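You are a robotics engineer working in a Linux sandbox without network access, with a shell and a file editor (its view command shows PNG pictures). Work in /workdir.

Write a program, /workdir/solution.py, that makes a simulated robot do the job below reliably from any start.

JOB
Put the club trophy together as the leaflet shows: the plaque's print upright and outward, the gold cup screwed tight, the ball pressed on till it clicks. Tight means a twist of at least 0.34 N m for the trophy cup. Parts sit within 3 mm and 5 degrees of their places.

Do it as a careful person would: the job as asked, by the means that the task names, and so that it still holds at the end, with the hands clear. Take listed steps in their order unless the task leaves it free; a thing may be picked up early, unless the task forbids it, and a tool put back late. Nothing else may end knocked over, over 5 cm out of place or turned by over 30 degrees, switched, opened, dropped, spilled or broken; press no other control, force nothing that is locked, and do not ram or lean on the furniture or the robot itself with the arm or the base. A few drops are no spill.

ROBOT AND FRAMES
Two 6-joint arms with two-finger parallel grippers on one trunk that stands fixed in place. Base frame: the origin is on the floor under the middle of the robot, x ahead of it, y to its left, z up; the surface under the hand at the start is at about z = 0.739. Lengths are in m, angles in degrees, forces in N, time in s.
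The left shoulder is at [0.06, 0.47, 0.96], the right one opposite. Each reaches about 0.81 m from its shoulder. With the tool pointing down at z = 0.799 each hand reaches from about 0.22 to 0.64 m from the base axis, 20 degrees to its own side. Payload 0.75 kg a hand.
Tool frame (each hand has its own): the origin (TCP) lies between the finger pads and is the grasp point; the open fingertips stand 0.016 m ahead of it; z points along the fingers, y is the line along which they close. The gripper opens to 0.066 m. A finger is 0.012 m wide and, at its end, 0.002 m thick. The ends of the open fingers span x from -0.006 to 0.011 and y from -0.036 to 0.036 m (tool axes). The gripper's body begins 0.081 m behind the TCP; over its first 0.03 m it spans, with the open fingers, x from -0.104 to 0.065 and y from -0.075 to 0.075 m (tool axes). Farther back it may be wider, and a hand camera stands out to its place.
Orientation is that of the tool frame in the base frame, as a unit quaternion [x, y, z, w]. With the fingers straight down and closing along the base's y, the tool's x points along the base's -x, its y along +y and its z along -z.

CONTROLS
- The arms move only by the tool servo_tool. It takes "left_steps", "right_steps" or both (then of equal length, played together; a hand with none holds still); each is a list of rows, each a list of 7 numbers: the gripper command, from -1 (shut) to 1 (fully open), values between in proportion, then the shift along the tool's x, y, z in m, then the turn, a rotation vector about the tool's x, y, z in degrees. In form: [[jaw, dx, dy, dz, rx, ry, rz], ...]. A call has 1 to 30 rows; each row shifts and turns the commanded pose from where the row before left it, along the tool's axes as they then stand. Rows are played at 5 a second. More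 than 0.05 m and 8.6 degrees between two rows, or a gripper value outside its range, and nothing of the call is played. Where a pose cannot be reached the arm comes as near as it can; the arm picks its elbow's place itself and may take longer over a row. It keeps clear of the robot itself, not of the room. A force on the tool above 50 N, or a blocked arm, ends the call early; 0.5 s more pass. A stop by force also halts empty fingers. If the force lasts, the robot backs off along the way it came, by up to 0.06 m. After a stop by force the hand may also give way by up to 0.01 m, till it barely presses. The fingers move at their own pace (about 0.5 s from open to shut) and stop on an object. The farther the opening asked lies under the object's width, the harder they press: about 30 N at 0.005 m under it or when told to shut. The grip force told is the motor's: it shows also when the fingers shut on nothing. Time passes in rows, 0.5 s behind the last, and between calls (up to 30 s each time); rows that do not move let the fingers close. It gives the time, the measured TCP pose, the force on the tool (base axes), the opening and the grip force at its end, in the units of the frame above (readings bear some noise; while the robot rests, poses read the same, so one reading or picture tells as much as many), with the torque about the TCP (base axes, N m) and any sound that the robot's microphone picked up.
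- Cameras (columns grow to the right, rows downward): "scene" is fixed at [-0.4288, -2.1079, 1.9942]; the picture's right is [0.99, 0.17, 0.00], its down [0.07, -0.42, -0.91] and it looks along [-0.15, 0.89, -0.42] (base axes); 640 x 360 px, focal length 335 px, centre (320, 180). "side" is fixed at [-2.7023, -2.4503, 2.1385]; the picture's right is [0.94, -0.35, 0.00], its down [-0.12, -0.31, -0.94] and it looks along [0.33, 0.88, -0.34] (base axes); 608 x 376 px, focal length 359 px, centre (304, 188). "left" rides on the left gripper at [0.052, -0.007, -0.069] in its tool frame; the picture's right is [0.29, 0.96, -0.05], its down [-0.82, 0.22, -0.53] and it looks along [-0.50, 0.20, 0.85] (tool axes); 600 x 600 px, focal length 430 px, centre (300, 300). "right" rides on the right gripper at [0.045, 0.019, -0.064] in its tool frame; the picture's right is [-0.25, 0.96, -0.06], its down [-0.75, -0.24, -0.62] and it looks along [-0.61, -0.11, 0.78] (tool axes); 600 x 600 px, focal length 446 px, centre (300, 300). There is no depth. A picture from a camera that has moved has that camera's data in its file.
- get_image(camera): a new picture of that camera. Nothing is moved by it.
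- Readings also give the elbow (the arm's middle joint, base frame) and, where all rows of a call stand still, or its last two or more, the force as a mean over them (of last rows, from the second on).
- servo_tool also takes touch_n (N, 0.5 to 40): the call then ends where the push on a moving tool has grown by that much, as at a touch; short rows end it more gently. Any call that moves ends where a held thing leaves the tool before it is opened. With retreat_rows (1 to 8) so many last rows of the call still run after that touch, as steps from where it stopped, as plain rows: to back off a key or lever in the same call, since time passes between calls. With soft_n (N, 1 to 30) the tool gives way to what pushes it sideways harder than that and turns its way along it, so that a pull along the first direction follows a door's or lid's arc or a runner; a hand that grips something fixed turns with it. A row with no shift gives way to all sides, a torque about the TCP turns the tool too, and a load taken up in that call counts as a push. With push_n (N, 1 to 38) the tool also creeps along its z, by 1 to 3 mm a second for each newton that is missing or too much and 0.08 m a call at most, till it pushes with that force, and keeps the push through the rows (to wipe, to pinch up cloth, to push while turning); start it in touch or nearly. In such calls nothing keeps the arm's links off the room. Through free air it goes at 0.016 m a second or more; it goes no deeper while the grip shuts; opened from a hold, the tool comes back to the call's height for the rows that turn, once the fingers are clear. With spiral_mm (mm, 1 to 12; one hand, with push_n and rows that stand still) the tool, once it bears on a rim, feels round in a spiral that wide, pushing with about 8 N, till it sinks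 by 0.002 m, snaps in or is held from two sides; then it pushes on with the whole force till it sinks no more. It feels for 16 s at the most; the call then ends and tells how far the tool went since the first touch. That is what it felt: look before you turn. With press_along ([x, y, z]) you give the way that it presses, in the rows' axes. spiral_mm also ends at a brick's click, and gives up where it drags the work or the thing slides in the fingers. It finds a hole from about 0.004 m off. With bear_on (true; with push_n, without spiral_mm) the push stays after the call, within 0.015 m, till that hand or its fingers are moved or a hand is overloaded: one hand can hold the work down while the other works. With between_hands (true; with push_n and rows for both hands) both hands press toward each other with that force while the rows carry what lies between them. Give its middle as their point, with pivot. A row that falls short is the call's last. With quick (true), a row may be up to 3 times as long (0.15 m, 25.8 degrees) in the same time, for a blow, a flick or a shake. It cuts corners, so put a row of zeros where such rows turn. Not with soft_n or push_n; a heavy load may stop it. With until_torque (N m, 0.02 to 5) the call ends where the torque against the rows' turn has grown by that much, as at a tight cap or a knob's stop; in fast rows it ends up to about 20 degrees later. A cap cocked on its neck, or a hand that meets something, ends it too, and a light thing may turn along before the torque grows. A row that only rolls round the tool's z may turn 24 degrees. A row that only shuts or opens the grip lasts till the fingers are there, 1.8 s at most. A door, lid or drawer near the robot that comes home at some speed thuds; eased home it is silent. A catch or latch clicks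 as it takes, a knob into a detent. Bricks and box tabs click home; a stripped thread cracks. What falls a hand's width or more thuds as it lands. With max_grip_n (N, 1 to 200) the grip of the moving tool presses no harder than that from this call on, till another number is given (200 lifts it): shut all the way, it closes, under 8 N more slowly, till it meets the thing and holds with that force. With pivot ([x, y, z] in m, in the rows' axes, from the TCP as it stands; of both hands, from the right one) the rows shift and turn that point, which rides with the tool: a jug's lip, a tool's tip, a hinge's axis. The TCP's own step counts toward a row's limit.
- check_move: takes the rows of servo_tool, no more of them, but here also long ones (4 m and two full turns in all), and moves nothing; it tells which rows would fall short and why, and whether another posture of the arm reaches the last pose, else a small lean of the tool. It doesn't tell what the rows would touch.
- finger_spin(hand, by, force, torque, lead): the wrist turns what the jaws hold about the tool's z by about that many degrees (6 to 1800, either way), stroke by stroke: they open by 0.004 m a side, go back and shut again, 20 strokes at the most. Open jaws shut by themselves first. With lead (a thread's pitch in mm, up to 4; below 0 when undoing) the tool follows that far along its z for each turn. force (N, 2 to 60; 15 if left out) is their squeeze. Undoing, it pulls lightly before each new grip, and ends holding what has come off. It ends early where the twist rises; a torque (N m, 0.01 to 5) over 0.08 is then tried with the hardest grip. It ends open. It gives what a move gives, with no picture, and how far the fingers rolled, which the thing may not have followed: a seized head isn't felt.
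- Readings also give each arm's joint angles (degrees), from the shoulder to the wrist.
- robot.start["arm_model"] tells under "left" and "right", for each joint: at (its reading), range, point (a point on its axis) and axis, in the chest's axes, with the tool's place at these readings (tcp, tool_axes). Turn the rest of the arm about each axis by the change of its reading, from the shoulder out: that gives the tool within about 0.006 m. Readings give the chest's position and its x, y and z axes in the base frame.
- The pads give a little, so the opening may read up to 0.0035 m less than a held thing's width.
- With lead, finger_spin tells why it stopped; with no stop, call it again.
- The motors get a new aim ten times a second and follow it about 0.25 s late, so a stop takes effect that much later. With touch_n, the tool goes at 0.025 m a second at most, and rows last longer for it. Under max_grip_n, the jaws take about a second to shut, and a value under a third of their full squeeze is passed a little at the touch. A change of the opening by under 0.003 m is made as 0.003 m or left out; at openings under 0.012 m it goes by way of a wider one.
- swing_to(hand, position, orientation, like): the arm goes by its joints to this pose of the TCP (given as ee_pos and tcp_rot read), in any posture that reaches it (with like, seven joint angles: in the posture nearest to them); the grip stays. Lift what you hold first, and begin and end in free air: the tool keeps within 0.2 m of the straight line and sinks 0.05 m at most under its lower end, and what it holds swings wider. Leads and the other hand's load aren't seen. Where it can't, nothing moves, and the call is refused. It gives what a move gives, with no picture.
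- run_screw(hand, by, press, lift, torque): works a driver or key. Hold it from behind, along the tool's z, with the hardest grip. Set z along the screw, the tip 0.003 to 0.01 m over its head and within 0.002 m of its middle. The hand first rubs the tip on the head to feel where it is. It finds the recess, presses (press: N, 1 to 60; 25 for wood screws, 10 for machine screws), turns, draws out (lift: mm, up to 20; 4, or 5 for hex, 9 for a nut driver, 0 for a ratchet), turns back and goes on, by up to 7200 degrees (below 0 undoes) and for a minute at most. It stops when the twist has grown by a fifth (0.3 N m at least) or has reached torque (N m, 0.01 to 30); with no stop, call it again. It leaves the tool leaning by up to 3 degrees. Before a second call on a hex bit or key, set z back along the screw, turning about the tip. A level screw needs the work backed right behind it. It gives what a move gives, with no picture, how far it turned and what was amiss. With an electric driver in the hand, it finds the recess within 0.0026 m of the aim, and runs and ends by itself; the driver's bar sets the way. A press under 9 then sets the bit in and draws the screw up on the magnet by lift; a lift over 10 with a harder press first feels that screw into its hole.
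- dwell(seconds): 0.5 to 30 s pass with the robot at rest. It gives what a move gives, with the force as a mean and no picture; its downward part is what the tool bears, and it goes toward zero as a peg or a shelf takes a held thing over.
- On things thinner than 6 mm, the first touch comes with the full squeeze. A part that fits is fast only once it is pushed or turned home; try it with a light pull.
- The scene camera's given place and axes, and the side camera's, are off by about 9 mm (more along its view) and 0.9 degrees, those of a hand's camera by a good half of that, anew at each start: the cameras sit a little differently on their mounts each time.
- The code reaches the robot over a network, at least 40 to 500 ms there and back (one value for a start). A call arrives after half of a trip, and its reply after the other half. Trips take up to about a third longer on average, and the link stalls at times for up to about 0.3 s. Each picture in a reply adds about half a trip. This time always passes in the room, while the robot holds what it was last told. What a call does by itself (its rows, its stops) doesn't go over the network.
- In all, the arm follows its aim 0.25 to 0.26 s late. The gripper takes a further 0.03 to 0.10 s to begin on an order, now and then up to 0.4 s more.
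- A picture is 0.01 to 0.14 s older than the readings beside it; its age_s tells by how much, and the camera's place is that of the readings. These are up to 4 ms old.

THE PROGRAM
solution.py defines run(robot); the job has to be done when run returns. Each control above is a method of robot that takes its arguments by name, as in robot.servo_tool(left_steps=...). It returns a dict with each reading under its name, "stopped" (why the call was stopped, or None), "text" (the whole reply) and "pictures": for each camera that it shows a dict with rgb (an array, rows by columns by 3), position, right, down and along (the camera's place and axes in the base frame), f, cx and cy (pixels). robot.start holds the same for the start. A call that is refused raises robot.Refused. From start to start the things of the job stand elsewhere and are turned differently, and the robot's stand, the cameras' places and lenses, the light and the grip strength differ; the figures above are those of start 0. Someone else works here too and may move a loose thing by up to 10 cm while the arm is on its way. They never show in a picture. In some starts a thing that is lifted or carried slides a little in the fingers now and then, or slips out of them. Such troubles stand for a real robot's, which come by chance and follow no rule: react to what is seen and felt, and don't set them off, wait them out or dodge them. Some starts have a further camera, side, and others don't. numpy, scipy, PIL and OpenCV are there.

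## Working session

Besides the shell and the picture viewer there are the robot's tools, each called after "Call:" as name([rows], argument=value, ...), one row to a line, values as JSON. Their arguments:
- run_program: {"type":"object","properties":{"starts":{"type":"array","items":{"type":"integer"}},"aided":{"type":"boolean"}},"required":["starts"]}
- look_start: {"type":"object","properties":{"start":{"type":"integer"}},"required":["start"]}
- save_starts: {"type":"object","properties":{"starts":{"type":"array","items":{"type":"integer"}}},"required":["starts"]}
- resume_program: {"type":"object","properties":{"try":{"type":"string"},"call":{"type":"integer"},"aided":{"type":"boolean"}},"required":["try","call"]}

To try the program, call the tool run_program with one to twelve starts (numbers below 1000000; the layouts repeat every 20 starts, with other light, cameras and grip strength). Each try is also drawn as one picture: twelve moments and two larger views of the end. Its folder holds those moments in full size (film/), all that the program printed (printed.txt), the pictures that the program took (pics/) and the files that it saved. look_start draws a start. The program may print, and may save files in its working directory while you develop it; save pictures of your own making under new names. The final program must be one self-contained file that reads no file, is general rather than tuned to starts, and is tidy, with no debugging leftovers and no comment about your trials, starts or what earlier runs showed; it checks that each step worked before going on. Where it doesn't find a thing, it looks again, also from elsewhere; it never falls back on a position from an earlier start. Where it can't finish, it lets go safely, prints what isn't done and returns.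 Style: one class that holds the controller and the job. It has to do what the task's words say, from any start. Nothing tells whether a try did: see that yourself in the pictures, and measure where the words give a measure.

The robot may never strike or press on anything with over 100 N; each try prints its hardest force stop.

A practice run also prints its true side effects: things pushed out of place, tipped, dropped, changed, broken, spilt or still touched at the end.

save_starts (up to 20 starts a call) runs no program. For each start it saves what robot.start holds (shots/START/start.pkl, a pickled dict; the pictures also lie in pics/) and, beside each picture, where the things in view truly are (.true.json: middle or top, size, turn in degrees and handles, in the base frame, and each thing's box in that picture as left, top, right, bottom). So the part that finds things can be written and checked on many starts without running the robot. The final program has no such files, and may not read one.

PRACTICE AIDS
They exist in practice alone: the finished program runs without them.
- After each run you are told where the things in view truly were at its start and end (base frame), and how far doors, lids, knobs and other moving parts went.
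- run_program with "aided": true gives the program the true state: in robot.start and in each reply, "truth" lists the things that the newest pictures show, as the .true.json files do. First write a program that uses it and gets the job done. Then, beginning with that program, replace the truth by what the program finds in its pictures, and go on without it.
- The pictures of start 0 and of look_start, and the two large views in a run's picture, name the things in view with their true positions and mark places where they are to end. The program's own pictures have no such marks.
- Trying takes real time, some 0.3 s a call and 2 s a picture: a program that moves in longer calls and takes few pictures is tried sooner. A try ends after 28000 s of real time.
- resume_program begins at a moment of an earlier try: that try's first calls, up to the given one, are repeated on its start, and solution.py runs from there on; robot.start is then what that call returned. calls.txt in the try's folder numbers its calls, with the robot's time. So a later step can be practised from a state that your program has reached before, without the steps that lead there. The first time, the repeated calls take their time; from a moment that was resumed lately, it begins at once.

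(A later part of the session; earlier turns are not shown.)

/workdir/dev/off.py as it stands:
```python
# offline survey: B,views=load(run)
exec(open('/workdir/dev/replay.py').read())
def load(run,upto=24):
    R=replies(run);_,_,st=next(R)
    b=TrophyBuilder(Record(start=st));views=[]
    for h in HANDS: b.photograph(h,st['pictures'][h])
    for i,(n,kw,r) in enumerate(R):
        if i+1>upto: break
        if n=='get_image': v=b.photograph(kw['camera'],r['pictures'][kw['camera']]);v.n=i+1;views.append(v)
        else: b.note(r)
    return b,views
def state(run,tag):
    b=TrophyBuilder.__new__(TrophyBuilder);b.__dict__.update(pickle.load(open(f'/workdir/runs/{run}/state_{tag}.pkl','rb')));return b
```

```bash
cd /workdir; cp -r src /tmp/src_024; python dev/sum.py 024 | sed -E 's/\([01]\.[0-9],-?[01]\.[0-9],[012]\)//g; s/ survey//' | cut -c1-330; awk '/== pick column/{p=1} p' runs/024_start14/log.txt | head -22 | cut -c1-150; wc -l /tmp/dry.txt; grep XX /tmp/dry.txt | sed -E 's/^([0-9]+).* ([^ ]+ XX)/\1 \2/' | awk '{k=$0; sub(/^[0-9]+ [^ ]+ /,"",k); a[k]=a[k]" "$1} END{for(k in a) print k, a[k]}'
```

```text
024_start2 put_down:bal put_down:col drag drag pla/21 col/16 dis/17 cup/19(0.2,5.3,0) screw bal/15(2.5,2.3,0) press(2.3,0.7,0) fir/24 sec/17 tw 0.81 neg 0
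024_start6 drag pla/22(2.0,-1.8,2) col/17 dis/18 XX160:the cup isn't where it was cup/16(0.2,5.2,0) screw put_down:bal bal/15 press(2.6,0.7,1) fir/20 sec/23(1.3,2.5,2) tw 0.82 neg 1
024_start8 drag pla/25 col/14 dis/16 cup/14(0.3,3.8,0) screw bal/22(2.1,1.8,0) press fir/18 sec/18 tw 0.81 neg 1
024_start9 pla/20(2.3,-0.9,2) col/16 dis/17 cup/17(0.3,5.4,0) screw bal/24(3.0,2.6,1) press(2.1,0.4,1) fir/19 sec/21 tw 0.82 neg 0
024_start12 drag S80 pla/27 col/13 dis/17 cup/24(0.3,4.2,0) screw bal/14(2.0,1.8,0) press(2.0,0.3,0) fir/18 sec/15 tw 0.81 neg 2
024_start13 drag XX31:the base isn't where it was drag pla/19 col/15 dis/18 cup/15(0.2,3.6,0) screw bal/14 press(2.4,0.9,0) fir/15 sec/35(0.6,-2.7,1) tw 0.78 neg 3
024_start14 drag pla/18 XX98:the column isn't where it was XX105:no hand can take the column XX111:no hand can take the column XX117:no hand can take the column XX123:no hand can take the column tw 0 neg 1
024_start15 drag pla/21 col/18 dis/18 cup/17(0.3,4.5,0) screw put_down:bal bal/53 press fir/19(0.6,1.0,3) sec/18 tw 0.78 neg 9
024_start16 drag pla/17(0.5,-1.0,3) col/15 dis/22 cup/21(0.3,4.7,0) screw bal/19(2.1,2.1,1) press fir/20 sec/16 tw 0.9 neg 1
024_start17 put_down:cup drag pla/18 col/14 dis/18 XX176:the cup isn't where it was cup/13(0.2,4.1,0) screw bal/30 press fir/17 sec/16 tw 0.8 neg 2
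024_start18 drag pla/16 col/17 dis/15 cup/15(0.3,5.2,0) screw bal/14 press fir/18 sec/16 tw 0.76 neg 1
024_start30 drag pla/22 col/17 dis/23 cup/14(0.3,4.0,0) screw put_down:bal bal/15 press fir/17(0.2,1.8,3) sec/17 tw 0.77 neg 2
83 == pick column left cost 0.1 tilt 10 [-0. -0. 39.] at [236. 314. 769.] up 1.00 t 206 cpu 64
87 look left  col(1.0 s0.69 d1.4) 
88  glide [-0.9 -0.6 -0.1 | -0.1 0.0 -0.2] F [1.0, 0.4, 3.2] gap 52.1 
89 look left  col(1.0 s0.69 d0.1) 
90  settle 1 [-0.9 0.5 -2.8 | -0.0 0.0 0.3] -> [0.1 0.7 -0.3 | -0.0 0.2 -0.1]
91  glide [-1.1 -0.6 -0.5 | -0.0 0.3 -0.0] F [0.8, -0.6, 2.5] gap 52.1 
92  settle 1 [-1.1 0.5 -1.3 | -0.0 -0.3 0.0] -> [0.8 0.7 -0.0 | -0.2 0.0 -0.0]
94  glide [1.3 -0.4 -0.5 | 0.0 -0.1 0.1] F [-0.1, 0.6, -5.5] gap 37.0 [21.8 361.2 0.5 | -0.2 -0.3 0.0]
95 look left  col(-1.0 s0.45 d0.0) column [21.8 361.2 0.5 | -0.2 -0.3 0.0]
95 == insert left column t 234 cpu 65
  >> 96 servo_tool ['stopped in row 20 (left hand): the held thing left the tool; the commanded pose is now the measured one']
98 XX insert RuntimeError("the column isn't where it was") < travel follow command lose
105 == identify column t 254 cpu 67
105 == found? column room [216. 180. 760.] [-0.96  0.29 -0.  ]
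105 XX RuntimeError('no hand can take the column') < fetch
105 XX RuntimeError('no hand can take the column') < fetch
111 == identify column t 267 cpu 70
111 == found? column room [217. 180. 760.] [-0.96  0.3  -0.  ]
111 XX RuntimeError('no hand can take the column') < fetch
111 XX RuntimeError('no hand can take the column') < fetch
117 == identify column t 278 cpu 73
117 == found? column room [217. 180. 759.] [-0.95  0.3  -0.01]
85 /tmp/dry.txt
XX no hand can take the disc <fetch>  1001 1010 1044
XX no hand can take the ball <fetch>  1007 1021 1031 1034 1036 1056 1057
```

```bash
cd /workdir && wc -l src/*.py && tail -5 /tmp/dry.txt && ps aux | grep dry.py | head
```

```text
    95 src/a_geom.py
   147 src/b_shapes.py
   182 src/c_parts.py
   229 src/d_vision.py
    90 src/e_arm.py
   155 src/f_belief.py
   306 src/g_seeing.py
   175 src/h_moving.py
   273 src/i_handling.py
   310 src/j_job.py
     2 src/k_run.py
  1964 total
1084 17s cup:r0.0 DOWN drag77[ 0.37 -0.07] pla:r0.0 >0.7 col:l0.1 >0.4 dis:l0.1 >0.1 cup:r0.0 >0.0 peg-0.4 bal:r2.0 >3.7 fir:r0.0 >0.1 sec:r0.1 >0.1
1085 18s pla:r0.0 >1.0 col:l0.1 >0.1 dis:l0.1 >0.3 cup:r0.1 >0.1 peg0.5 bal:r0.2 >3.3 fir:r0.1 >0.2 sec:r0.0 >0.0
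1086 27s drag41[ 0.31 -0.03] pla:r0.8 >1.1 col:l0.0 >0.0 dis:l0.4 >0.1 cup:l0.1 >0.1 peg0.5 bal:r0.3 DOWN bal:r0.7 >0.9 fir:r0.0 >0.1 sec:r0.1 >0.1
1087 2s col:r0.0 DOWN dis:r0.0 DOWN XX there is no place to set the disc down <put_down put_down relay>
1088 19s drag52[ 0.33 -0.04] pla:r0.0 >1.2 col:r0.0 >0.0 dis:r0.2 >0.1 cup:l0.0 >0.1 peg-0.4 bal:r0.1 >0.5 fir:r0.1 >0.1 sec:r0.0 >0.0
agent     7046  0.0  0.0   4320  2672 ?        S    03:51   0:00 grep dry.py
```

```bash
cd /workdir && cat src/h_moving.py
```

```text
    # ------------------------------------------------------------ moving

    def spheres(self, hand, q, gap, load=True):
        """Centres and radii of spheres that fill the forearm, the hand and what it holds, at each posture."""
        local, name = hand_spheres(gap, self.state[hand, "mount"][:3, 3]), self.held(hand)
        if load and name:
            form = self.forms[name]
            points = np.vstack([p[::len(p) // 24 + 1, :3] for p in (form.corners, form.edges, form.walls)])
            local = np.vstack([local, np.c_[apply(self.state[name], points * self.size), np.full(len(points), 3 * MM)]])
        forearm, tool = links(hand, q + self.state[hand, "zeros"])
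        centres = np.concatenate([apply(forearm, np.outer(np.arange(6) * 0.05, EZ)), apply(tool, local[:, :3])], -2)
        return centres, np.r_[np.full(6, 0.048), local[:, 3]]

    def clearance(self, hand, q, gap=None, ignore=(), tips=1):
        """The free room round the arm at each posture, as far as it is under some centimetres.
        The room at the fingertips counts tips times, and again so often over the table."""
        gap = max(self.gap(hand), self.jaws[hand]) if gap is None else gap
        centres, radii = self.spheres(hand, q, gap, self.held(hand) not in ignore)
        height = centres[..., 2] - self.table
        room = distance_to(DECK, centres, 0)
        for shoulder in SHOULDER.values():
            away = centres - shoulder[:3, 3]
            room = np.minimum(room, np.maximum(norm(away[..., :2], axis=-1) - 0.09, away[..., 2] - 0.08))
        if self.bench is not None:
            room = np.minimum(room, distance_to(BACKDROP, apply(self.bench, centres), radii + 0.04))
        reach = np.broadcast_to(radii + 0.04, room.shape)
        for name in self.things():
            if name not in ignore and self.parent[name] not in HANDS:
                form = self.forms[name]
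                near = cdist([self.middle(name)], centres.reshape(-1, 3)).reshape(room.shape) < form.radius + reach
                local = apply(inv(self.place(name)), centres[near]) / self.size
                room[near] = np.minimum(room[near], self.size * distance_to(form, local, reach[near]))
        if OTHER[hand] not in ignore:
            others, sizes = self.spheres(OTHER[hand], self.joints[OTHER[hand]], self.gap(OTHER[hand]))
            near = ((centres > others.min(0) - 0.14) & (centres < others.max(0) + 0.14)).all(-1)
            room[near] = np.minimum(room[near], (cdist(centres[near], others) - sizes).min(1) - 0.01)
        weights = np.where(radii < 6 * MM, tips, 1)
        return np.minimum((room - radii) * weights, (height - radii) * weights ** 2).min(-1)

    def effort(self, hand, stations, gap=None, ignore=(), margin=0.012, tips=3):
        """The cost of passing through the tool poses stations[0], stations[1], ...; infinite where it can't be done."""
        q = self.solve(hand, np.array(stations))
        cost = np.where(np.ptp(q, axis=0).max(-1) < 1.0, strain(q).max(0), np.inf)
        room = np.where(np.isfinite(cost), apply(stations[0], -0.2 * EZ)[..., 2] - self.table - 0.045, 0)
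        for posture in q:
            able = room > 0
            room[able] = np.minimum(room[able], self.clearance(hand, posture[able], gap, ignore, tips))
        return cost + np.where(room > 0, 4 * ramp(room, margin, 0) ** 2, np.inf)

    def lag(self, hand, q, way):
        """By how much weight and friction keep each joint from its aim while it turns this way (-1 to 1)."""
        forearm, tool = links(hand, q)
        lever = sum(norm((T - SHOULDER[hand])[..., :2, 3], axis=-1, keepdims=True) * share
                    for T, share in ((forearm @ FOREARM, 0.8), (tool, 0.2)))
        sag = np.radians([0, -0.2, 0.3, 0, 0.08, 0] + lever * [0, 3.4, 0, 0, 0, 0])
        friction = np.radians([0.16, 0.26, 0.4, 0.2, 0.21, 0.22] + lever * [0, 1.8, 0, 0, 0, 0])
        return sag - way * friction + self.lag_trim[hand][0] * (1 - way) / 2 + self.lag_trim[hand][1] * (1 + way) / 2

    def anchor(self, hand):
        """Gives the arm a known aim that keeps it where it is."""
        self.aims[hand] = self.joints[hand] - self.lag(hand, self.joints[hand], 0)
        T = self.commanded[hand] = forward(hand, self.aims[hand])
        self.note(self.robot.swing_to(hand=hand, position=T[:3, 3].tolist(),
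                                      orientation=Rotation.from_matrix(T[:3, :3]).as_quat().tolist(),
                                      like=np.insert(np.degrees(self.aims[hand]), 2, 0).tolist()))

    def command(self, hand, aims):
        """Sends the arm's aim through these joint angles. The robot rounds each row; the next one makes up for that."""
        aims = np.clip(aims, LOWEST - 2 * DEG, HIGHEST + 2 * DEG)
        aims = resample(hand, [self.aims[hand], *aims, aims[-1]], 0.045, 8 * DEG)
        for batch in np.split(aims, range(30, len(aims), 30)):
            T, rows = self.commanded[hand], []
            for aim in forward(hand, batch):
                step = offset(inv(T) @ aim, pose())
                move, turning = step[:3].round(4), np.degrees(step[3:]).round(2)
                rows.append(np.r_[2 * self.jaws[hand] / FULL_GAP - 1, move, turning].tolist())
                T = T @ pose(rot(turning * DEG), move)
            reply = self.robot.servo_tool(**{hand + "_steps": rows})
            self.note(reply)
            self.aims[hand], self.commanded[hand] = batch[-1], T
            if reply["stopped"] or "approached as far" in reply["text"]:
                for each in HANDS:
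                    self.anchor(each)
                if self.held(hand) and "left the tool" in reply["text"]:
                    self.lose(self.held(hand))
                raise RuntimeError(f"the {hand} arm didn't get there: {reply['stopped'] or 'out of reach'}")

    def follow(self, hand, path, force=None):
        """Moves the joints along a path, aiming ahead by their lag and by what the force on the work takes.
        A move without a force goes through free air and teaches that lag."""
        path = np.vstack([self.joints[hand], path])
        if not np.isfinite(path).all():
            raise RuntimeError(f"the {hand} arm can't reach")
        way = np.clip(np.diff(path, axis=0) / (0.04 * DEG), -1, 1)
        aims = path - self.lag(hand, path, np.vstack([way[0], way]))
        if force is not None:
            aims += [force @ derivative(lambda angles: forward(hand, angles), q)[:3] / STIFFNESS for q in path]
        self.command(hand, aims)
        if force is None:
            miss = 0.15 * np.clip(self.joints[hand] - path[-1], -TRIM, TRIM)
            self.lag_trim[hand] = np.clip(self.lag_trim[hand] + miss * (way[-1] == [[-1], [1]]), -TRIM, TRIM)

    def glide(self, hand, T, stride=0.008, force=None):
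        """Moves the tool straight to T."""
        start = self.tool(hand)
        step = offset(T, start)
        count = int(max(norm(step[:3]) / stride, norm(step[3:]) / (4 * DEG))) + 1
        path = self.solve(hand, np.array([nudged(start, step * k / count) for k in range(count + 1)]))
        if not np.abs(np.diff(path, axis=0)).max() < 1:
            raise RuntimeError(f"the {hand} arm can't reach")
        self.follow(hand, path[1:], force)

    def travel(self, hand, T):
        """Takes the tool to T by the shortest of some ways over and round what stands there."""
        def trip(corners):
            path = np.vstack([corners[0], resample(hand, corners, 0.025, 6 * DEG)])
            gone = np.r_[0, np.cumsum(norm(np.diff(forward(hand, path)[:, :3, 3], axis=0), axis=1))]
            return path[1:], self.clearance(hand, path), gone

        def detours(q):
            here = self.tool(hand, q)
            inward = unit((SHOULDER[hand] - here)[:3, 3] * (1, 1, 0))
            sideways = [0, 0.16 * inward, *apply(about_z(np.arange(0, 360, 60)), 0.07 * inward)]
            moves = [up * EZ + side for up in (0, 0.04, 0.09, 0.15, 0.24) for side in sideways]
            raised = q + np.radians(self.random.normal((0, -20, 5, 0, 0, 0), (12, 12, 15, 5, 15, 0), (30, 6)))
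            postures = np.clip(np.r_[self.solve(hand, pose(p=moves) @ here), raised], LOWEST, HIGHEST)
            rooms = [(p, trip([q, p])[1]) for p in postures if np.abs(p - q).max() < 2]
            return [p for p, room in rooms if room.min() > min(room[0], 0.012) - 0.003]

        def length(corners):
            points = forward(hand, np.array(corners))[:, :3, 3]
            return norm(np.diff(points, axis=0), axis=1).sum() + 0.05 * norm(np.diff(corners, axis=0), axis=1).sum()

        def ways():
            yield start, goal
            yield from sorted(itertools.product([start], detours(start), detours(goal), [goal]), key=length)

        start, goal = self.joints[hand], self.solve(hand, T)
        if not np.isfinite(strain(goal)):
            raise RuntimeError(f"the {hand} arm can't reach")
        best = np.inf, None
        for count, (path, room, gone) in enumerate(map(trip, ways())):
            wanted = np.minimum(0.03, np.minimum(room[0] + 0.25 * gone, room[-1] + 0.25 * (gone[-1] - gone)))
            if room.min() > min(room[0], room[-1], 0.012) - 0.003 and (wanted - room).max() < best[0]:
                best = (wanted - room).max(), path
            if best[0] < (3 + count / 100) * MM:
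                break
        if best[1] is None:
            raise RuntimeError(f"the {hand} arm has no free way")
        self.follow(hand, best[1])

    def park(self, hand):
        T = shift(0.25, -0.38 * SENSE[hand], self.table + 0.33) @ about_y(180)
        if norm(offset(T, self.tool(hand))) > 0.06:
            self.travel(hand, T)

    def set_jaws(self, hand, gap):
        if gap != self.jaws[hand] or gap > self.gap(hand) + 5 * MM:
            self.jaws[hand] = gap
            self.command(hand, [self.aims[hand]] * 3)

    def settle(self, hand, T, tip, tolerance):
        """Corrects the arm until tip, a pose in the tool, is sideways within tolerance of where T puts it."""
        scales = np.r_[tolerance, tolerance, 1.5 * MM, np.full(3, 1.2 * DEG)]

        def miss(q):
            return offset(inv(T @ tip) @ self.tool(hand, q) @ tip, pose()) / scales

        for attempt in range(10):
            error = miss(self.joints[hand])
            if max(norm(error[:2]), np.abs(error).max()) < 1 + 0.15 * attempt:
                return
            ease = np.radians([3, 2 if np.abs(error[2:]).max() > 0.8 else 0, 1.5, 1.5, 1.5, 3])
            J = derivative(miss, self.joints[hand]) * ease
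            self.follow(hand, [self.joints[hand] - ease * np.linalg.solve(J.T @ J + np.eye(6), J.T @ error)])
```

```bash
cd /workdir && cat src/i_handling.py
```

```text
    # ------------------------------------------------------------ planning grips

    def grips(self, family):
        """A family of grips as poses of the tool in the part's frame."""
        return scaled(family.poses, self.size) @ shift(z=-family.pads)

    def opening(self, width):
        return min(width * self.size + 0.013, FULL_GAP)

    def goal(self, name):
        return self.place(SEATS[name].host) @ scaled(SEATS[name].pose, self.size)

    def rise(self, name, seated):
        """The shift that lifts a part free."""
        if not seated:
            return shift(z=0.04)
        depth = (ROD_TOP - BLOCK_TOP) * MM if name == "column" else SEATS[name].depth
        return pose(p=self.goal(name)[:3, 2] * (depth * self.size + 0.022))

    def handling(self, hand, name, T, grips, width, seated=False, step=10):
        """For each grip, the least cost of taking or leaving a part at T, and the tool's pose for it."""
        spins = UPRIGHT if name == "plaque" else about_z(np.arange(0, 360, step) + np.degrees(np.arctan2(T[2, 1], T[2, 0])))
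        tools = T @ spins[:, None] @ grips
        stations = [tools @ shift(z=-back) for back in (0, 0.025, 0.055)] + [self.rise(name, seated) @ tools]
        cost = self.effort(hand, stations, self.opening(width), (name, OTHER[hand])) + 1 + tools[..., 2, 2]
        return cost.min(0), tools[cost.argmin(0), np.arange(len(grips))]

    def leaving(self, hand, name, T, seated=False):
        """The cost and the tool's pose for leaving the held part at T."""
        cost, tools = self.handling(hand, name, T, inv(self.state[name])[None], self.widths[hand], seated)
        return cost[0], tools[0]

    def options(self, name, T, seated=False, step=10):
        """All grips of both hands on a part that lies at T: what they cost there, and how to take them."""
        costs, plans = [], []
        for hand, family in itertools.product(HANDS, KINDS[name].grips):
            cost, tools = self.handling(hand, name, T, self.grips(family), family.width, seated, step)
            costs.extend(cost + family.prices / 2)
            plans += [Record(hand=hand, grip=grip, width=family.width) for grip in inv(T) @ tools]
        return np.array(costs), plans

    def footprint(self, name):
        """Points of the table over which a thing lies."""
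        form = self.forms[name]
        return apply(self.place(name), np.vstack([form.corners, form.edges[::8, :3], form.walls[::8, :3]]) * self.size)[:, :2]

    def free_spots(self, name):
        """Free places on the table for a part, the handiest first."""
        spots = np.array(list(itertools.product(np.arange(0.25, 0.55, 0.04), np.arange(-0.4, 0.41, 0.04))))
        taken = [self.footprint(other) for other in self.things() if other != name]
        taken += [self.footprint("base") + share * (self.site - self.rod()[:2, 3]) for share in (0.5, 1)]
        room = cdist(spots, np.vstack(taken)).min(1) - self.forms[name].radius
        along, behind, _ = apply(self.bench, np.c_[spots, np.full(len(spots), self.table)]).T
        reach = cdist(spots, [T[:2, 3] for T in SHOULDER.values()]).min(1)
        cost = norm(spots - self.middle(name)[:2], axis=1) + np.abs(reach - 0.38) + 0.2 * ramp(room, 0.05, 0)
        return [spots[i] for i in cost.argsort() if room[i] > 0.005 and -0.58 < along[i] < 0.12 and TABLE_EDGE + 0.06 < behind[i] < 0]

    def relay(self, name, cost_of):
        """The best pose on the table at which to leave a part for a new grip. cost_of tells what getting there costs,
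        from that pose and the costs of the grips there."""
        best, onward = (np.inf, None), self.options(name, self.goal(name), True)[0] if self.done else 0
        for rank, spot in enumerate(self.free_spots(name)[:25]):
            for T in shift(*spot, self.table) @ scaled(RELAYS[name], self.size):
                there = self.options(name, T, step=30)[0]
                cost = 0.3 * rank + cost_of(T, there) + min((there + onward).min(), 2 * DETOUR)
                best = min(best, (cost, T), key=lambda option: option[0])
            if best[0] < 2.5 * (rank + 1):
                break
        if best[1] is None:
            raise RuntimeError(f"there is no place to set the {name} down")
        return best[1]

    # ------------------------------------------------------------ handling parts

    def grasped(self, hand):
        width = self.widths[hand] * self.size
        return max(0.8 * width - 3 * MM, 0.35 * width) < self.gap(hand) < width + 4 * MM

    def approach(self, hand, name, grip, gap):
        """Brings the open fingers to a grip, looking at the thing again on the way."""
        self.travel(hand, self.place(name) @ grip @ shift(z=-0.055))
        self.set_jaws(hand, FULL_GAP)
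        self.require(self.look(hand, *self.bearers(name), name), name)
        self.jaws[hand] = gap
        self.glide(hand, self.place(name) @ grip @ shift(z=-0.025))
        self.require(self.look(hand, name), name)
        self.settle(hand, self.place(name) @ grip @ shift(z=-0.022), PADS, 1.5 * MM)
        self.glide(hand, self.place(name) @ grip @ shift(z=-0.002), 0.005)
        if apply(self.place(name) @ grip, FINGERTIPS)[:, 2].min() < self.table + 2.5 * MM:
            self.glide(hand, shift(z=-2 * MM) @ self.place(name) @ grip, 2 * MM, TOUCH)
        else:
            self.settle(hand, self.place(name) @ grip, PADS, 1.1 * MM)

    def grasp(self, hand, name, grip, width):
        self.approach(hand, name, grip, self.opening(width))
        self.widths[hand] = width
        self.set_jaws(hand, 0)
        if not self.grasped(hand):
            self.withdraw(hand)
            self.unsettle(name)
            raise RuntimeError(f"the fingers missed the {name}")
        self.attach(name, hand)
        self.loosen(name, spread((1, 2, 1), (2, 3, 3)), PADS)
        self.assume(lambda: (self.state[name] @ grip @ PADS)[1:2, 3], [MM * (0.4 if width == KINDS[name].grips[0].width else 3)])

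    def pick(self, name, plan):
        rise = self.rise(name, self.parent[name] != "room")
        self.park(OTHER[plan.hand])
        self.grasp(plan.hand, name, plan.grip, plan.width)
        self.glide(plan.hand, rise @ self.tool(plan.hand), 0.006, TOUCH)
        self.check_hold(plan.hand, name)

    def check_hold(self, hand, name):
        if not self.grasped(hand):
            self.lose(name)
        self.unsettle(name, 0.3)
        return self.look(hand, name)

    def withdraw(self, hand):
        self.set_jaws(hand, self.opening(self.widths[hand]))
        self.glide(hand, self.tool(hand) @ shift(z=-0.05), force=TOUCH)

    def release(self, hand, name, parent):
        self.attach(name, parent)
        self.unsettle(name, 0.5)
        self.withdraw(hand)

    def over(self, name, T, height):
        """The tool's pose that holds a part height above T, along T's axis; a round part keeps its spin."""
        here = self.place(name)
        R = T[:3, :3] if name == "plaque" else rot_between(here[:3, 2], T[:3, 2]) @ here[:3, :3]
        return pose(R, apply(T, height * EZ)) @ inv(self.state[name])

    def touch_down(self, hand, T):
        """Lowers the tool to about T, till the table takes the load."""
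        for height in np.arange(4, -7, -2) * MM:
            self.glide(hand, shift(z=height) @ T, 2 * MM, TOUCH)
            if self.reply[hand + "_contact_force"][2] > 7:
                break

    def put_down(self, hand, name):
        T = self.relay(name, lambda there, _: self.leaving(hand, name, there)[0])
        self.park(OTHER[hand])
        self.travel(hand, self.rise(name, False) @ self.leaving(hand, name, T)[1])
        self.check_hold(hand, name)
        self.glide(hand, shift(z=8 * MM) @ self.over(name, T, 0))
        self.touch_down(hand, self.over(name, T, 0))
        self.release(hand, name, "room")
        if name == "ball":
            self.forms[name] = GLOBE
        self.require(self.look(hand, name), name)

    def present(self, hand, name, tools, prices):
        """Holds a part up so that the other hand can take one of these tool poses in the part's frame; gives that one."""
        places = self.random.uniform((0.22, -0.15, 0.1), (0.45, 0.15, 0.3), (4000, 3)) + self.table * EZ
        poses = pose(Rotation.random(len(places), self.random).as_matrix(), places)
        own = poses @ inv(self.state[name])
        cost = self.effort(hand, [own, own @ shift(z=-0.05)], FULL_GAP, [OTHER[hand]], 0.05, 1) + 4 * places[:, 2]
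        best = cost.argsort()[:400]
        stations = [poses[best, None] @ tools @ shift(z=-back) for back in (0, 0.055)]
        cost = cost[best, None] + prices + self.effort(OTHER[hand], stations, FULL_GAP, [hand], 0.05, 1)
        if not np.isfinite(cost).any():
            raise RuntimeError(f"the other hand can't get to the {name}")
        i, j = np.unravel_index(cost.argmin(), cost.shape)
        self.park(OTHER[hand])
        self.travel(hand, own[best[i]])
        self.check_hold(hand, name)
        return tools[j]

    def crowding(self, hand, name, tools):
        """What it costs that the other hand comes near this one at these tool poses in the held part's frame."""
        own, others = (hand_spheres(FULL_GAP, self.state[h, "mount"][:3, 3]) for h in (hand, OTHER[hand]))
        room = np.array([(cdist(apply(self.state[name] @ T, others[:, :3]), own[:, :3]) - own[:, 3] - others[:, 3:]).min()
                         for T in tools])
        return np.where(room > 6 * MM, 3 * ramp(room, 0.03, 0) ** 2, np.inf)

    def show_print(self, hand):
        """Holds the plaque up to the other hand's camera."""
        cameras = [pose(p=BLANK.middle) @ about_x(-90) @ about_z(around) @ about_y(slant) @ shift(z=-0.22) @ about_z(roll)
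                   for around in range(0, 360, 90) for slant in (20, 40) for roll in range(0, 360, 60)]
        tools = cameras @ inv(self.state[OTHER[hand], "mount"])
        tool = self.present(hand, "plaque", tools, self.crowding(hand, "plaque", tools))
        self.travel(OTHER[hand], self.place("plaque") @ tool)
        self.set_jaws(OTHER[hand], FULL_GAP)
        self.read_print(self.look(OTHER[hand], "plaque"))

    def hand_over(self, giver, name):
        taker, family = OTHER[giver], KINDS[name].grips[0]
        grips = self.grips(family)
        onward = self.handling(taker, name, self.goal(name), grips, family.width, seated=True)[0]
        prices = family.prices + np.minimum(onward, DETOUR) + self.crowding(giver, name, grips)
        self.grasp(taker, name, self.present(giver, name, grips, prices), family.width)
        self.withdraw(giver)
        self.park(giver)
        self.check_hold(taker, name)

    def misfit(self, name):
        """How far a part's end is beside the axis of its seat, and how far the part is from home along that axis."""
        T = inv(self.goal(name)) @ self.place(name)
        return norm(apply(T, SEATS[name].tip * self.size * EZ)[:2]), T[2, 3]

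    def height(self, name):
        return self.misfit(name)[1]

    def watch(self, name, earlier):
        """The free hand looks at the held part and at the mouth of its seat from the side."""
        mouth = apply(self.goal(name), self.size * (SEATS[name].tip + SEATS[name].depth + 4 * MM) * EZ)
        points = np.vstack([self.corners(name), mouth + directions(40) * (0.03, 0.03, 0)])
        view = self.look(self.go_and_see(points, (0.19, 0.24, 0.3, 0.38), (28, 15, 42, 56), [name], earlier), *self.done, name)
        if sum(view.seen[other] for other in self.done) < -0.4:
            self.require(self.inspect("base"), "base")
        return view

    def insert(self, hand, name):
        """Brings the held part over its seat, lines it up by both cameras, lowers it as far as it goes and lets go."""
        seat, helper = SEATS[name], OTHER[hand]
        depth, proud = seat.depth * self.size, seat.proud * self.size

        def lower(height, stride, force=TOUCH):
            self.glide(hand, self.over(name, self.goal(name), height), stride, force)

        def line_up():
            tip = self.state[name] @ shift(z=seat.tip * self.size)
            self.settle(hand, self.over(name, self.goal(name), depth + 4 * MM), tip, seat.tolerance)

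        def in_line():
            self.look(helper, seat.host, name)
            return self.misfit(name)[0] < 4 * MM

        def feel_round(radius):
            a = np.linspace(0, 4 * np.pi, 20)
            r = radius * np.sin(a / 4) ** 0.5
            circle = self.goal(name) @ shift(r * np.cos(a), r * np.sin(a))
            tools = np.array([self.over(name, T, self.height(name) - 6 * MM) for T in circle])
            self.follow(hand, self.solve(hand, tools), TOUCH)

        def enter(radius):
            lower(depth + 7 * MM, 5 * MM, None)
            line_up()
            if not in_line():
                return False
            line_up()
            lower(depth - 6 * MM, 2 * MM)
            if self.height(name) > depth - 3 * MM:
                feel_round(radius)
                self.check_hold(hand, name)
            return in_line() and self.height(name) < depth - 3 * MM

        def sink():
            for _ in range(5):
                before = self.height(name)
                lower(max(before - 14 * MM, proud - 2 * MM), 3 * MM)
                if self.height(name) < proud + 1.5 * MM or self.misfit(name)[0] > 5 * MM:
                    break
                if self.height(name) > before - 1 * MM:
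                    feel_round(0.8 * MM)
            return in_line()

        self.park(helper)
        self.travel(hand, self.rise(name, True) @ self.leaving(hand, name, self.goal(name), seated=True)[1])
        views = [self.check_hold(hand, name)]
        views.append(self.watch(name, views))
        for attempt in range(4):
            views.append(self.watch(name, views))
            if self.forms[name] is GLOBE:
                raise RuntimeError("the ball has turned in the fingers")
            if enter((1.2 + 0.4 * attempt) * MM) and sink():
                self.release(hand, name, seat.host)
                return
            out = self.goal(name)[:3, 2] * (depth + 20 * MM - self.height(name))
            self.glide(hand, pose(p=out) @ self.tool(hand), 5 * MM, TOUCH)
            self.check_hold(hand, name)
        raise RuntimeError(f"the {name} doesn't go in")
```

```bash
cd /workdir && cat src/j_job.py src/k_run.py
```

```text
    # ------------------------------------------------------------ the base

    def rod(self):
        return self.place("base") @ shift(y=ROD_Y * MM * self.size)

    def choose_site(self):
        """Chooses where the rod is to stand so that both arms work at ease. Gives the loose parts in the way."""
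        rod, slot = self.rod()[:2, 3], self.goal("plaque")[:2, 3]
        sites = np.array([rod, *itertools.product(np.arange(0.26, 0.48, 0.01), np.arange(-0.15, 0.155, 0.01))])
        moves, shoulders = sites - rod, np.array([T[:2, 3] for T in SHOULDER.values()])
        reach = cdist(sites, shoulders)
        slot_reach = norm(slot + moves - shoulders[norm(shoulders - self.middle("plaque")[:2], axis=1).argmin()], axis=1)
        deck = self.footprint("base")[:, 0].min() + moves[:, 0] - DECK.corners[:, 0].max()
        edge = ((self.footprint("base") + moves[:, None]) @ self.bench[1, :2]).min(1) + self.bench[1, 3] - TABLE_EDGE
        excess = [(reach.min(1) - 0.505) / 0.015, (reach.max(1) - 0.56) / 0.06, (slot_reach - 0.53) / 0.025,
                  2 - deck / 0.015, 5 - edge / 0.005]
        cost = (np.maximum(excess, 0) ** 2).sum(0) + (1 + self.drags ** 2) * moves.any(1) + 5 * norm(moves, axis=1)
        blocks = {}
        for name in self.things():
            if name != "base":
                points = self.footprint(name) - np.linspace(0, 1, 8)[:, None, None, None] * moves[:, None]
                local = (points - self.place("base")[:2, 3]) @ self.place("base")[:2, :2] / self.size
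                room = norm(np.maximum(np.abs(local - self.forms["base"].middle[:2]) - self.forms["base"].half[:2], 0), axis=-1)
                room = room.min(-1)
                blocked = room.min(0) < np.minimum(room[0] - 1e-6, 0.018)
                if name in RELAYS:
                    front = np.abs(local[-1] - SEATS["plaque"].pose[:2, 3])
                    blocks[name] = blocked | (front < (0.04, 0.03)).all(-1).any(-1) & (name in ("cup", "column"))
                    cost += 2 * blocks[name]
                else:
                    cost += np.where(blocked, np.inf, 2 * ramp(room[-1], 0.04, 0) ** 2)
        self.site = sites[cost.argmin()]
        return [name for name in blocks if blocks[name][cost.argmin()]]

    def drag(self):
        """Slides the base to its site by the foot of the rod."""
        def move():
            return np.r_[self.site - self.rod()[:2, 3], 0]

        self.drags += 1
        leans = np.array([-55, -45, -35, -25, 25, 35, 45, 55])
        grips = (shift(0, ROD_Y * MM * self.size, 0.06 * self.size) @ about_z(np.arange(0, 360, 10))[:, None]
                 @ about_y(180 + leans) @ inv(PADS)).reshape(-1, 4, 4)
        tools, gap = self.place("base") @ grips, self.opening(ROD_WIDTH)
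        costs = [self.effort(hand, [tools @ shift(z=-back) for back in (0, 0.025, 0.055)], gap, [OTHER[hand]])
                 + self.effort(hand, [pose(p=share * move()) @ tools @ shift(z=-back) for share, back in
                                      ((0, 0), (0.5, 0), (1, 0), (1, 0.055))], gap, [OTHER[hand], "base"])
                 + 1 + tools[:, 2, 2] - np.abs(tools[:, :3, 1] @ unit(move())) for hand in HANDS]
        if not np.isfinite(costs).any():
            raise RuntimeError("no hand can slide the base")
        i, j = np.unravel_index(np.argmin(costs), np.shape(costs))
        hand = HANDS[i]
        self.park(OTHER[hand])
        self.approach(hand, "base", grips[j], gap)
        self.widths[hand] = ROD_WIDTH
        self.set_jaws(hand, 0)
        start, way = self.tool(hand), move()
        try:
            for force in (5, 9, 13):
                if self.grasped(hand) and (self.tool(hand) - start)[:3, 3] @ unit(way) < norm(way) - 3 * MM:
                    self.glide(hand, pose(p=way) @ start, 5 * MM, force * unit(way))
            self.lean(hand, 0)
        finally:
            self.state["base"] = shift(*(self.tool(hand) - start)[:2, 3]) @ self.state["base"]
            self.loosen("base", spread((3, 3, 0), (0, 0, 12)), self.rod())
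            self.withdraw(hand)
        view = self.inspect("base")
        self.require(view, "base")
        self.inspect("base", [view])

    def set_up_base(self):
        """Makes the next move towards having the base within easy reach."""
        in_the_way = self.choose_site()
        if in_the_way:
            self.fetch(in_the_way[0], aside=True)
        elif norm(self.site - self.rod()[:2, 3]) > MM:
            self.drag()
        else:
            self.done.append("base")

    # ------------------------------------------------------------ making parts fast

    def come_from_above(self, name, grip, gap):
        """Brings the better placed hand straight down onto a seated part, its wrist mid-range, and names it."""
        grips = about_z(np.arange(0, 360, 5)) @ grip
        options = []
        for hand in HANDS:
            tools = self.goal(name) @ grips
            cost = self.effort(hand, [tools, tools @ shift(z=-0.055)], gap, (name, OTHER[hand]))
            cost += 0.1 * np.abs(np.nan_to_num(self.solve(hand, tools)[:, 5])) + 10 * norm((tools[0] - SHOULDER[hand])[:2, 3])
            options.append((cost.min(), hand, tools[cost.argmin()]))
        _, hand, tool = min(options, key=lambda option: option[0])
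        self.park(OTHER[hand])
        seat = pose(self.goal(name)[:3, :3], self.place(name)[:3, 3]) @ inv(self.goal(name))
        self.approach(hand, name, inv(self.place(name)) @ seat @ tool, gap)
        return hand

    def twist(self, hand):
        """The clockwise torque of a hand that points down."""
        return -np.dot(self.reply[hand + "_moment"], forward(hand, self.joints[hand])[:3, 2])

    def lean(self, hand, force):
        self.follow(hand, [self.joints[hand]] * 2, -force * EZ)

    def roll(self, hand, degrees):
        """Turns the wrist alone, and gives the twist that it then bears."""
        self.command(hand, [self.aims[hand] + np.eye(6)[5] * SENSE[hand] * degrees * DEG])
        return self.twist(hand)

    def steady(self, hand):
        """Holds the base down with the fingertips of a hand, and tells whether it could get there."""
        spots = shift(*np.transpose(list(itertools.product((-50, 0, 50), (-44, -14, 10, 44), [BLOCK_TOP + 7]))))
        ways = about_z(np.arange(0, 360, 20))[:, None] @ about_y(np.array([120, 135, 150, 210, 225, 240]))
        tools = self.place("base") @ scaled(spots, MM * self.size)[:, None, None] @ ways @ shift(z=-0.016)
        tools = tools.reshape(-1, 4, 4)
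        cost = self.effort(hand, [tools @ shift(z=-back) for back in (0, 0.02, 0.05)], 0.012, margin=0.03)
        if not np.isfinite(cost).any():
            return False
        self.set_jaws(hand, 0.012)
        self.travel(hand, tools[cost.argmin()] @ shift(z=-0.05))
        self.glide(hand, tools[cost.argmin()])
        self.touch_down(hand, shift(z=-5 * MM) @ tools[cost.argmin()])
        self.lean(hand, 24)
        return True

    def tighten(self, hand):
        """Turns the held cup on, a little at a time, while the other hand steadies the base. Gives the twist reached."""
        steadied = self.steady(OTHER[hand])
        try:
            self.lean(hand, 2 if steadied else 15)
            twists = [self.roll(hand, 1)]
            while np.mean(twists[-2:]) < AMPLE_TWIST and len(twists) < 17:
                twists.append(self.roll(hand, 2.5))
        finally:
            if steadied:
                self.glide(OTHER[hand], shift(z=7 * MM) @ self.tool(OTHER[hand]), 2 * MM, TOUCH)
                self.glide(OTHER[hand], self.tool(OTHER[hand]) @ shift(z=-0.05))
        return np.sort(twists)[-2:].mean()

    def screw(self):
        """Runs the cup down its thread by the wrist alone, feeling the twist after every few degrees, and tightens it."""
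        def regrip():
            self.lean(hand, 0)
            self.set_jaws(hand, FULL_GAP)
            wound_up = np.r_[self.joints[hand][:5], -158 * DEG * SENSE[hand]]
            self.follow(hand, resample(hand, [self.joints[hand], wound_up], 1, 7.5 * DEG), TOUCH)
            self.loosen("base", spread((2, 2, 0), 0))
            self.loosen("cup", spread((0, 0, 1), 0))
            self.require(self.look(hand, "cup"), "cup")
            self.settle(hand, pose(self.tool(hand)[:3, :3], (self.place("cup") @ grip)[:3, 3]), PADS, 1.2 * MM)
            self.set_jaws(hand, 0)
            if not self.grasped(hand):
                raise RuntimeError("the fingers missed the cup")
            self.lean(hand, 6)

        def stroke():
            regrip()
            return any(all(self.roll(hand, step) > 0.2 for step in (14, 1, 1)) for _ in range(20))

        grip = shift(z=0.05 * self.size) @ about_y(180) @ shift(z=-0.008)
        hand = self.come_from_above("cup", grip, FULL_GAP)
        self.widths[hand] = KINDS["cup"].grips[0].width
        try:
            tight = any(stroke() for _ in range(10)) and self.tighten(hand) > ENOUGH_TWIST
            self.lean(hand, 0)
        finally:
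            self.loosen("base", spread((2, 2, 0), (0, 0, 12)), self.rod())
            self.unsettle("cup")
            self.withdraw(hand)
        self.require(self.inspect("base"), "base")
        if not tight:
            raise RuntimeError("the cup isn't tight yet")

    def press(self):
        """Presses the ball down with the fingertips, ever harder, till it clicks."""
        above = shift(z=GLOBE.sphere * self.size + 0.018) @ about_y(180)
        hand = self.come_from_above("ball", above, 0.01)
        self.glide(hand, shift(z=-4 * MM) @ self.tool(hand), 2 * MM, TOUCH)
        try:
            for force in range(6, 60, 4):
                self.lean(hand, force)
                if self.clicked or self.reply[hand + "_contact_force"][2] > 41:
                    break
        finally:
            self.unsettle("ball")
            self.glide(hand, shift(z=0.04) @ self.tool(hand), force=TOUCH)
        if not self.clicked:
            raise RuntimeError("the ball didn't click")

    # ------------------------------------------------------------ the job

    def seated(self, name, proud=0.0):
        """Whether pictures show a part in its seat. If the first one doesn't, others are taken."""
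        views = []
        while len(views) < 3:
            views.append(self.inspect(name, views, (35, 25, 50, 65)))
            T = inv(self.goal(name)) @ self.place(name)
            fits = norm(T[:2, 3]) < 3 * MM and T[2, 3] < proud * self.size + 2.5 * MM
            if views[-1].seen[name] > 0 and fits and (name == "ball" or angle(T[:3, 2], EZ) < 5 * DEG):
                return True
        if sum(view.seen[name] for view in views) < 0:
            self.lose(name)
        return False

    def fetch(self, name, aside=False):
        """Takes a part in a grip that suits its seat or, failing that or if it is to go aside, a place on the table."""
        seated = self.parent[name] != "room"
        if self.forms[name] is GLOBE and not seated:
            self.find_peg()
        views = []
        while self.forms[name] is BLANK and len(views) < 3 and not (views and self.place(name)[2, 1] > 0.6):
            views.append(self.inspect(name, views, (45, 35, 55, 70), -4 * self.place(name)[:3, 1]))
            self.read_print(views[-1])
        costs, plans = self.options(name, self.place(name), seated)
        if not np.isfinite(costs).any():
            raise RuntimeError(f"no hand can take the {name}")
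        onward = self.options(name, self.goal(name), True)[0]
        if name not in RELAYS:
            onward = np.minimum(onward, DETOUR)
        elif aside or (costs + onward).min() > costs.min() + DETOUR:
            stop = self.relay(name, lambda _, there: (costs + there).min() - costs.min())
            onward = self.options(name, stop)[0]
        self.pick(name, plans[(costs + onward).argmin()])

    def deliver(self, hand, name):
        if self.forms[name] is BLANK:
            self.show_print(hand)
        elif self.forms[name] is GLOBE:
            self.find_peg()
        elif self.leaving(hand, name, self.goal(name), seated=True)[0] < DETOUR:
            self.insert(hand, name)
        elif name in RELAYS:
            self.put_down(hand, name)
        else:
            self.hand_over(hand, name)

    def secure(self, name):
        """Checks a part that was put in, and makes it fast."""
        fasten = dict(cup=self.screw, ball=self.press).get(name)
        if not self.seated(name, SEATS[name].proud):
            self.fetch(name)
            return
        if fasten:
            fasten()
            if not self.seated(name):
                raise RuntimeError(f"the {name} isn't home")
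        self.done.append(name)

    def advance(self, name):
        """Makes the next move of a step, whatever has happened so far."""
        for hand in HANDS:
            if self.held(hand) and not self.grasped(hand):
                self.lose(self.held(hand))
        self.find_missing()
        for hand in HANDS:
            if self.held(hand) not in (None, name):
                self.put_down(hand, self.held(hand))
        if name == "base":
            self.set_up_base()
        elif self.parent[name] == "room":
            self.fetch(name)
        elif self.parent[name] in HANDS:
            self.deliver(self.parent[name], name)
        else:
            self.secure(name)

    def accomplish(self, name):
        """Keeps at a step until it is done or hopeless, and tells which. If no move is possible, it looks again."""
        stuck = 0
        for _ in range(PATIENCE):
            began = self.reply["t"]
            try:
                self.advance(name)
            except (RuntimeError, self.robot.Refused) as trouble:
                print(f"{name}: {trouble}")
                if self.reply["t"] == began:
                    stuck += 1
                    if self.parent.get(name) == "room":
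                        self.forget(name)
            except LookupError as trouble:
                print(trouble)
                break
            if name in self.done or stuck == 4:
                break
        return name in self.done

    def stand_back(self, hand):
        """Lowers what a hand still holds onto a free place, lets go and takes the hand away."""
        name = self.held(hand)
        if name:
            lowest = self.corners(name)[:, 2].min()
            down = shift(*self.free_spots(name)[0] - self.middle(name)[:2], self.table - lowest) @ self.tool(hand)
            self.travel(hand, shift(z=0.03) @ down)
            self.touch_down(hand, down)
            self.release(hand, name, "room")
        self.park(hand)

    def build(self):
        for hand in HANDS:
            self.photograph(hand, self.robot.start["pictures"][hand])
            self.anchor(hand)
        steps = ["base", *SEATS]
        all(self.accomplish(name) for name in steps)
        for hand in sorted(HANDS, key=lambda h: bool(self.held(h))):
            try:
                self.stand_back(hand)
            except (RuntimeError, LookupError, self.robot.Refused) as trouble:
                print(f"the {hand} hand isn't clear: {trouble}")
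        left = [name for name in SEATS if name not in self.done]
        print("Not done: " + ", ".join(left) if left else "The trophy is put together.")
def run(robot):
    TrophyBuilder(robot).build()
```

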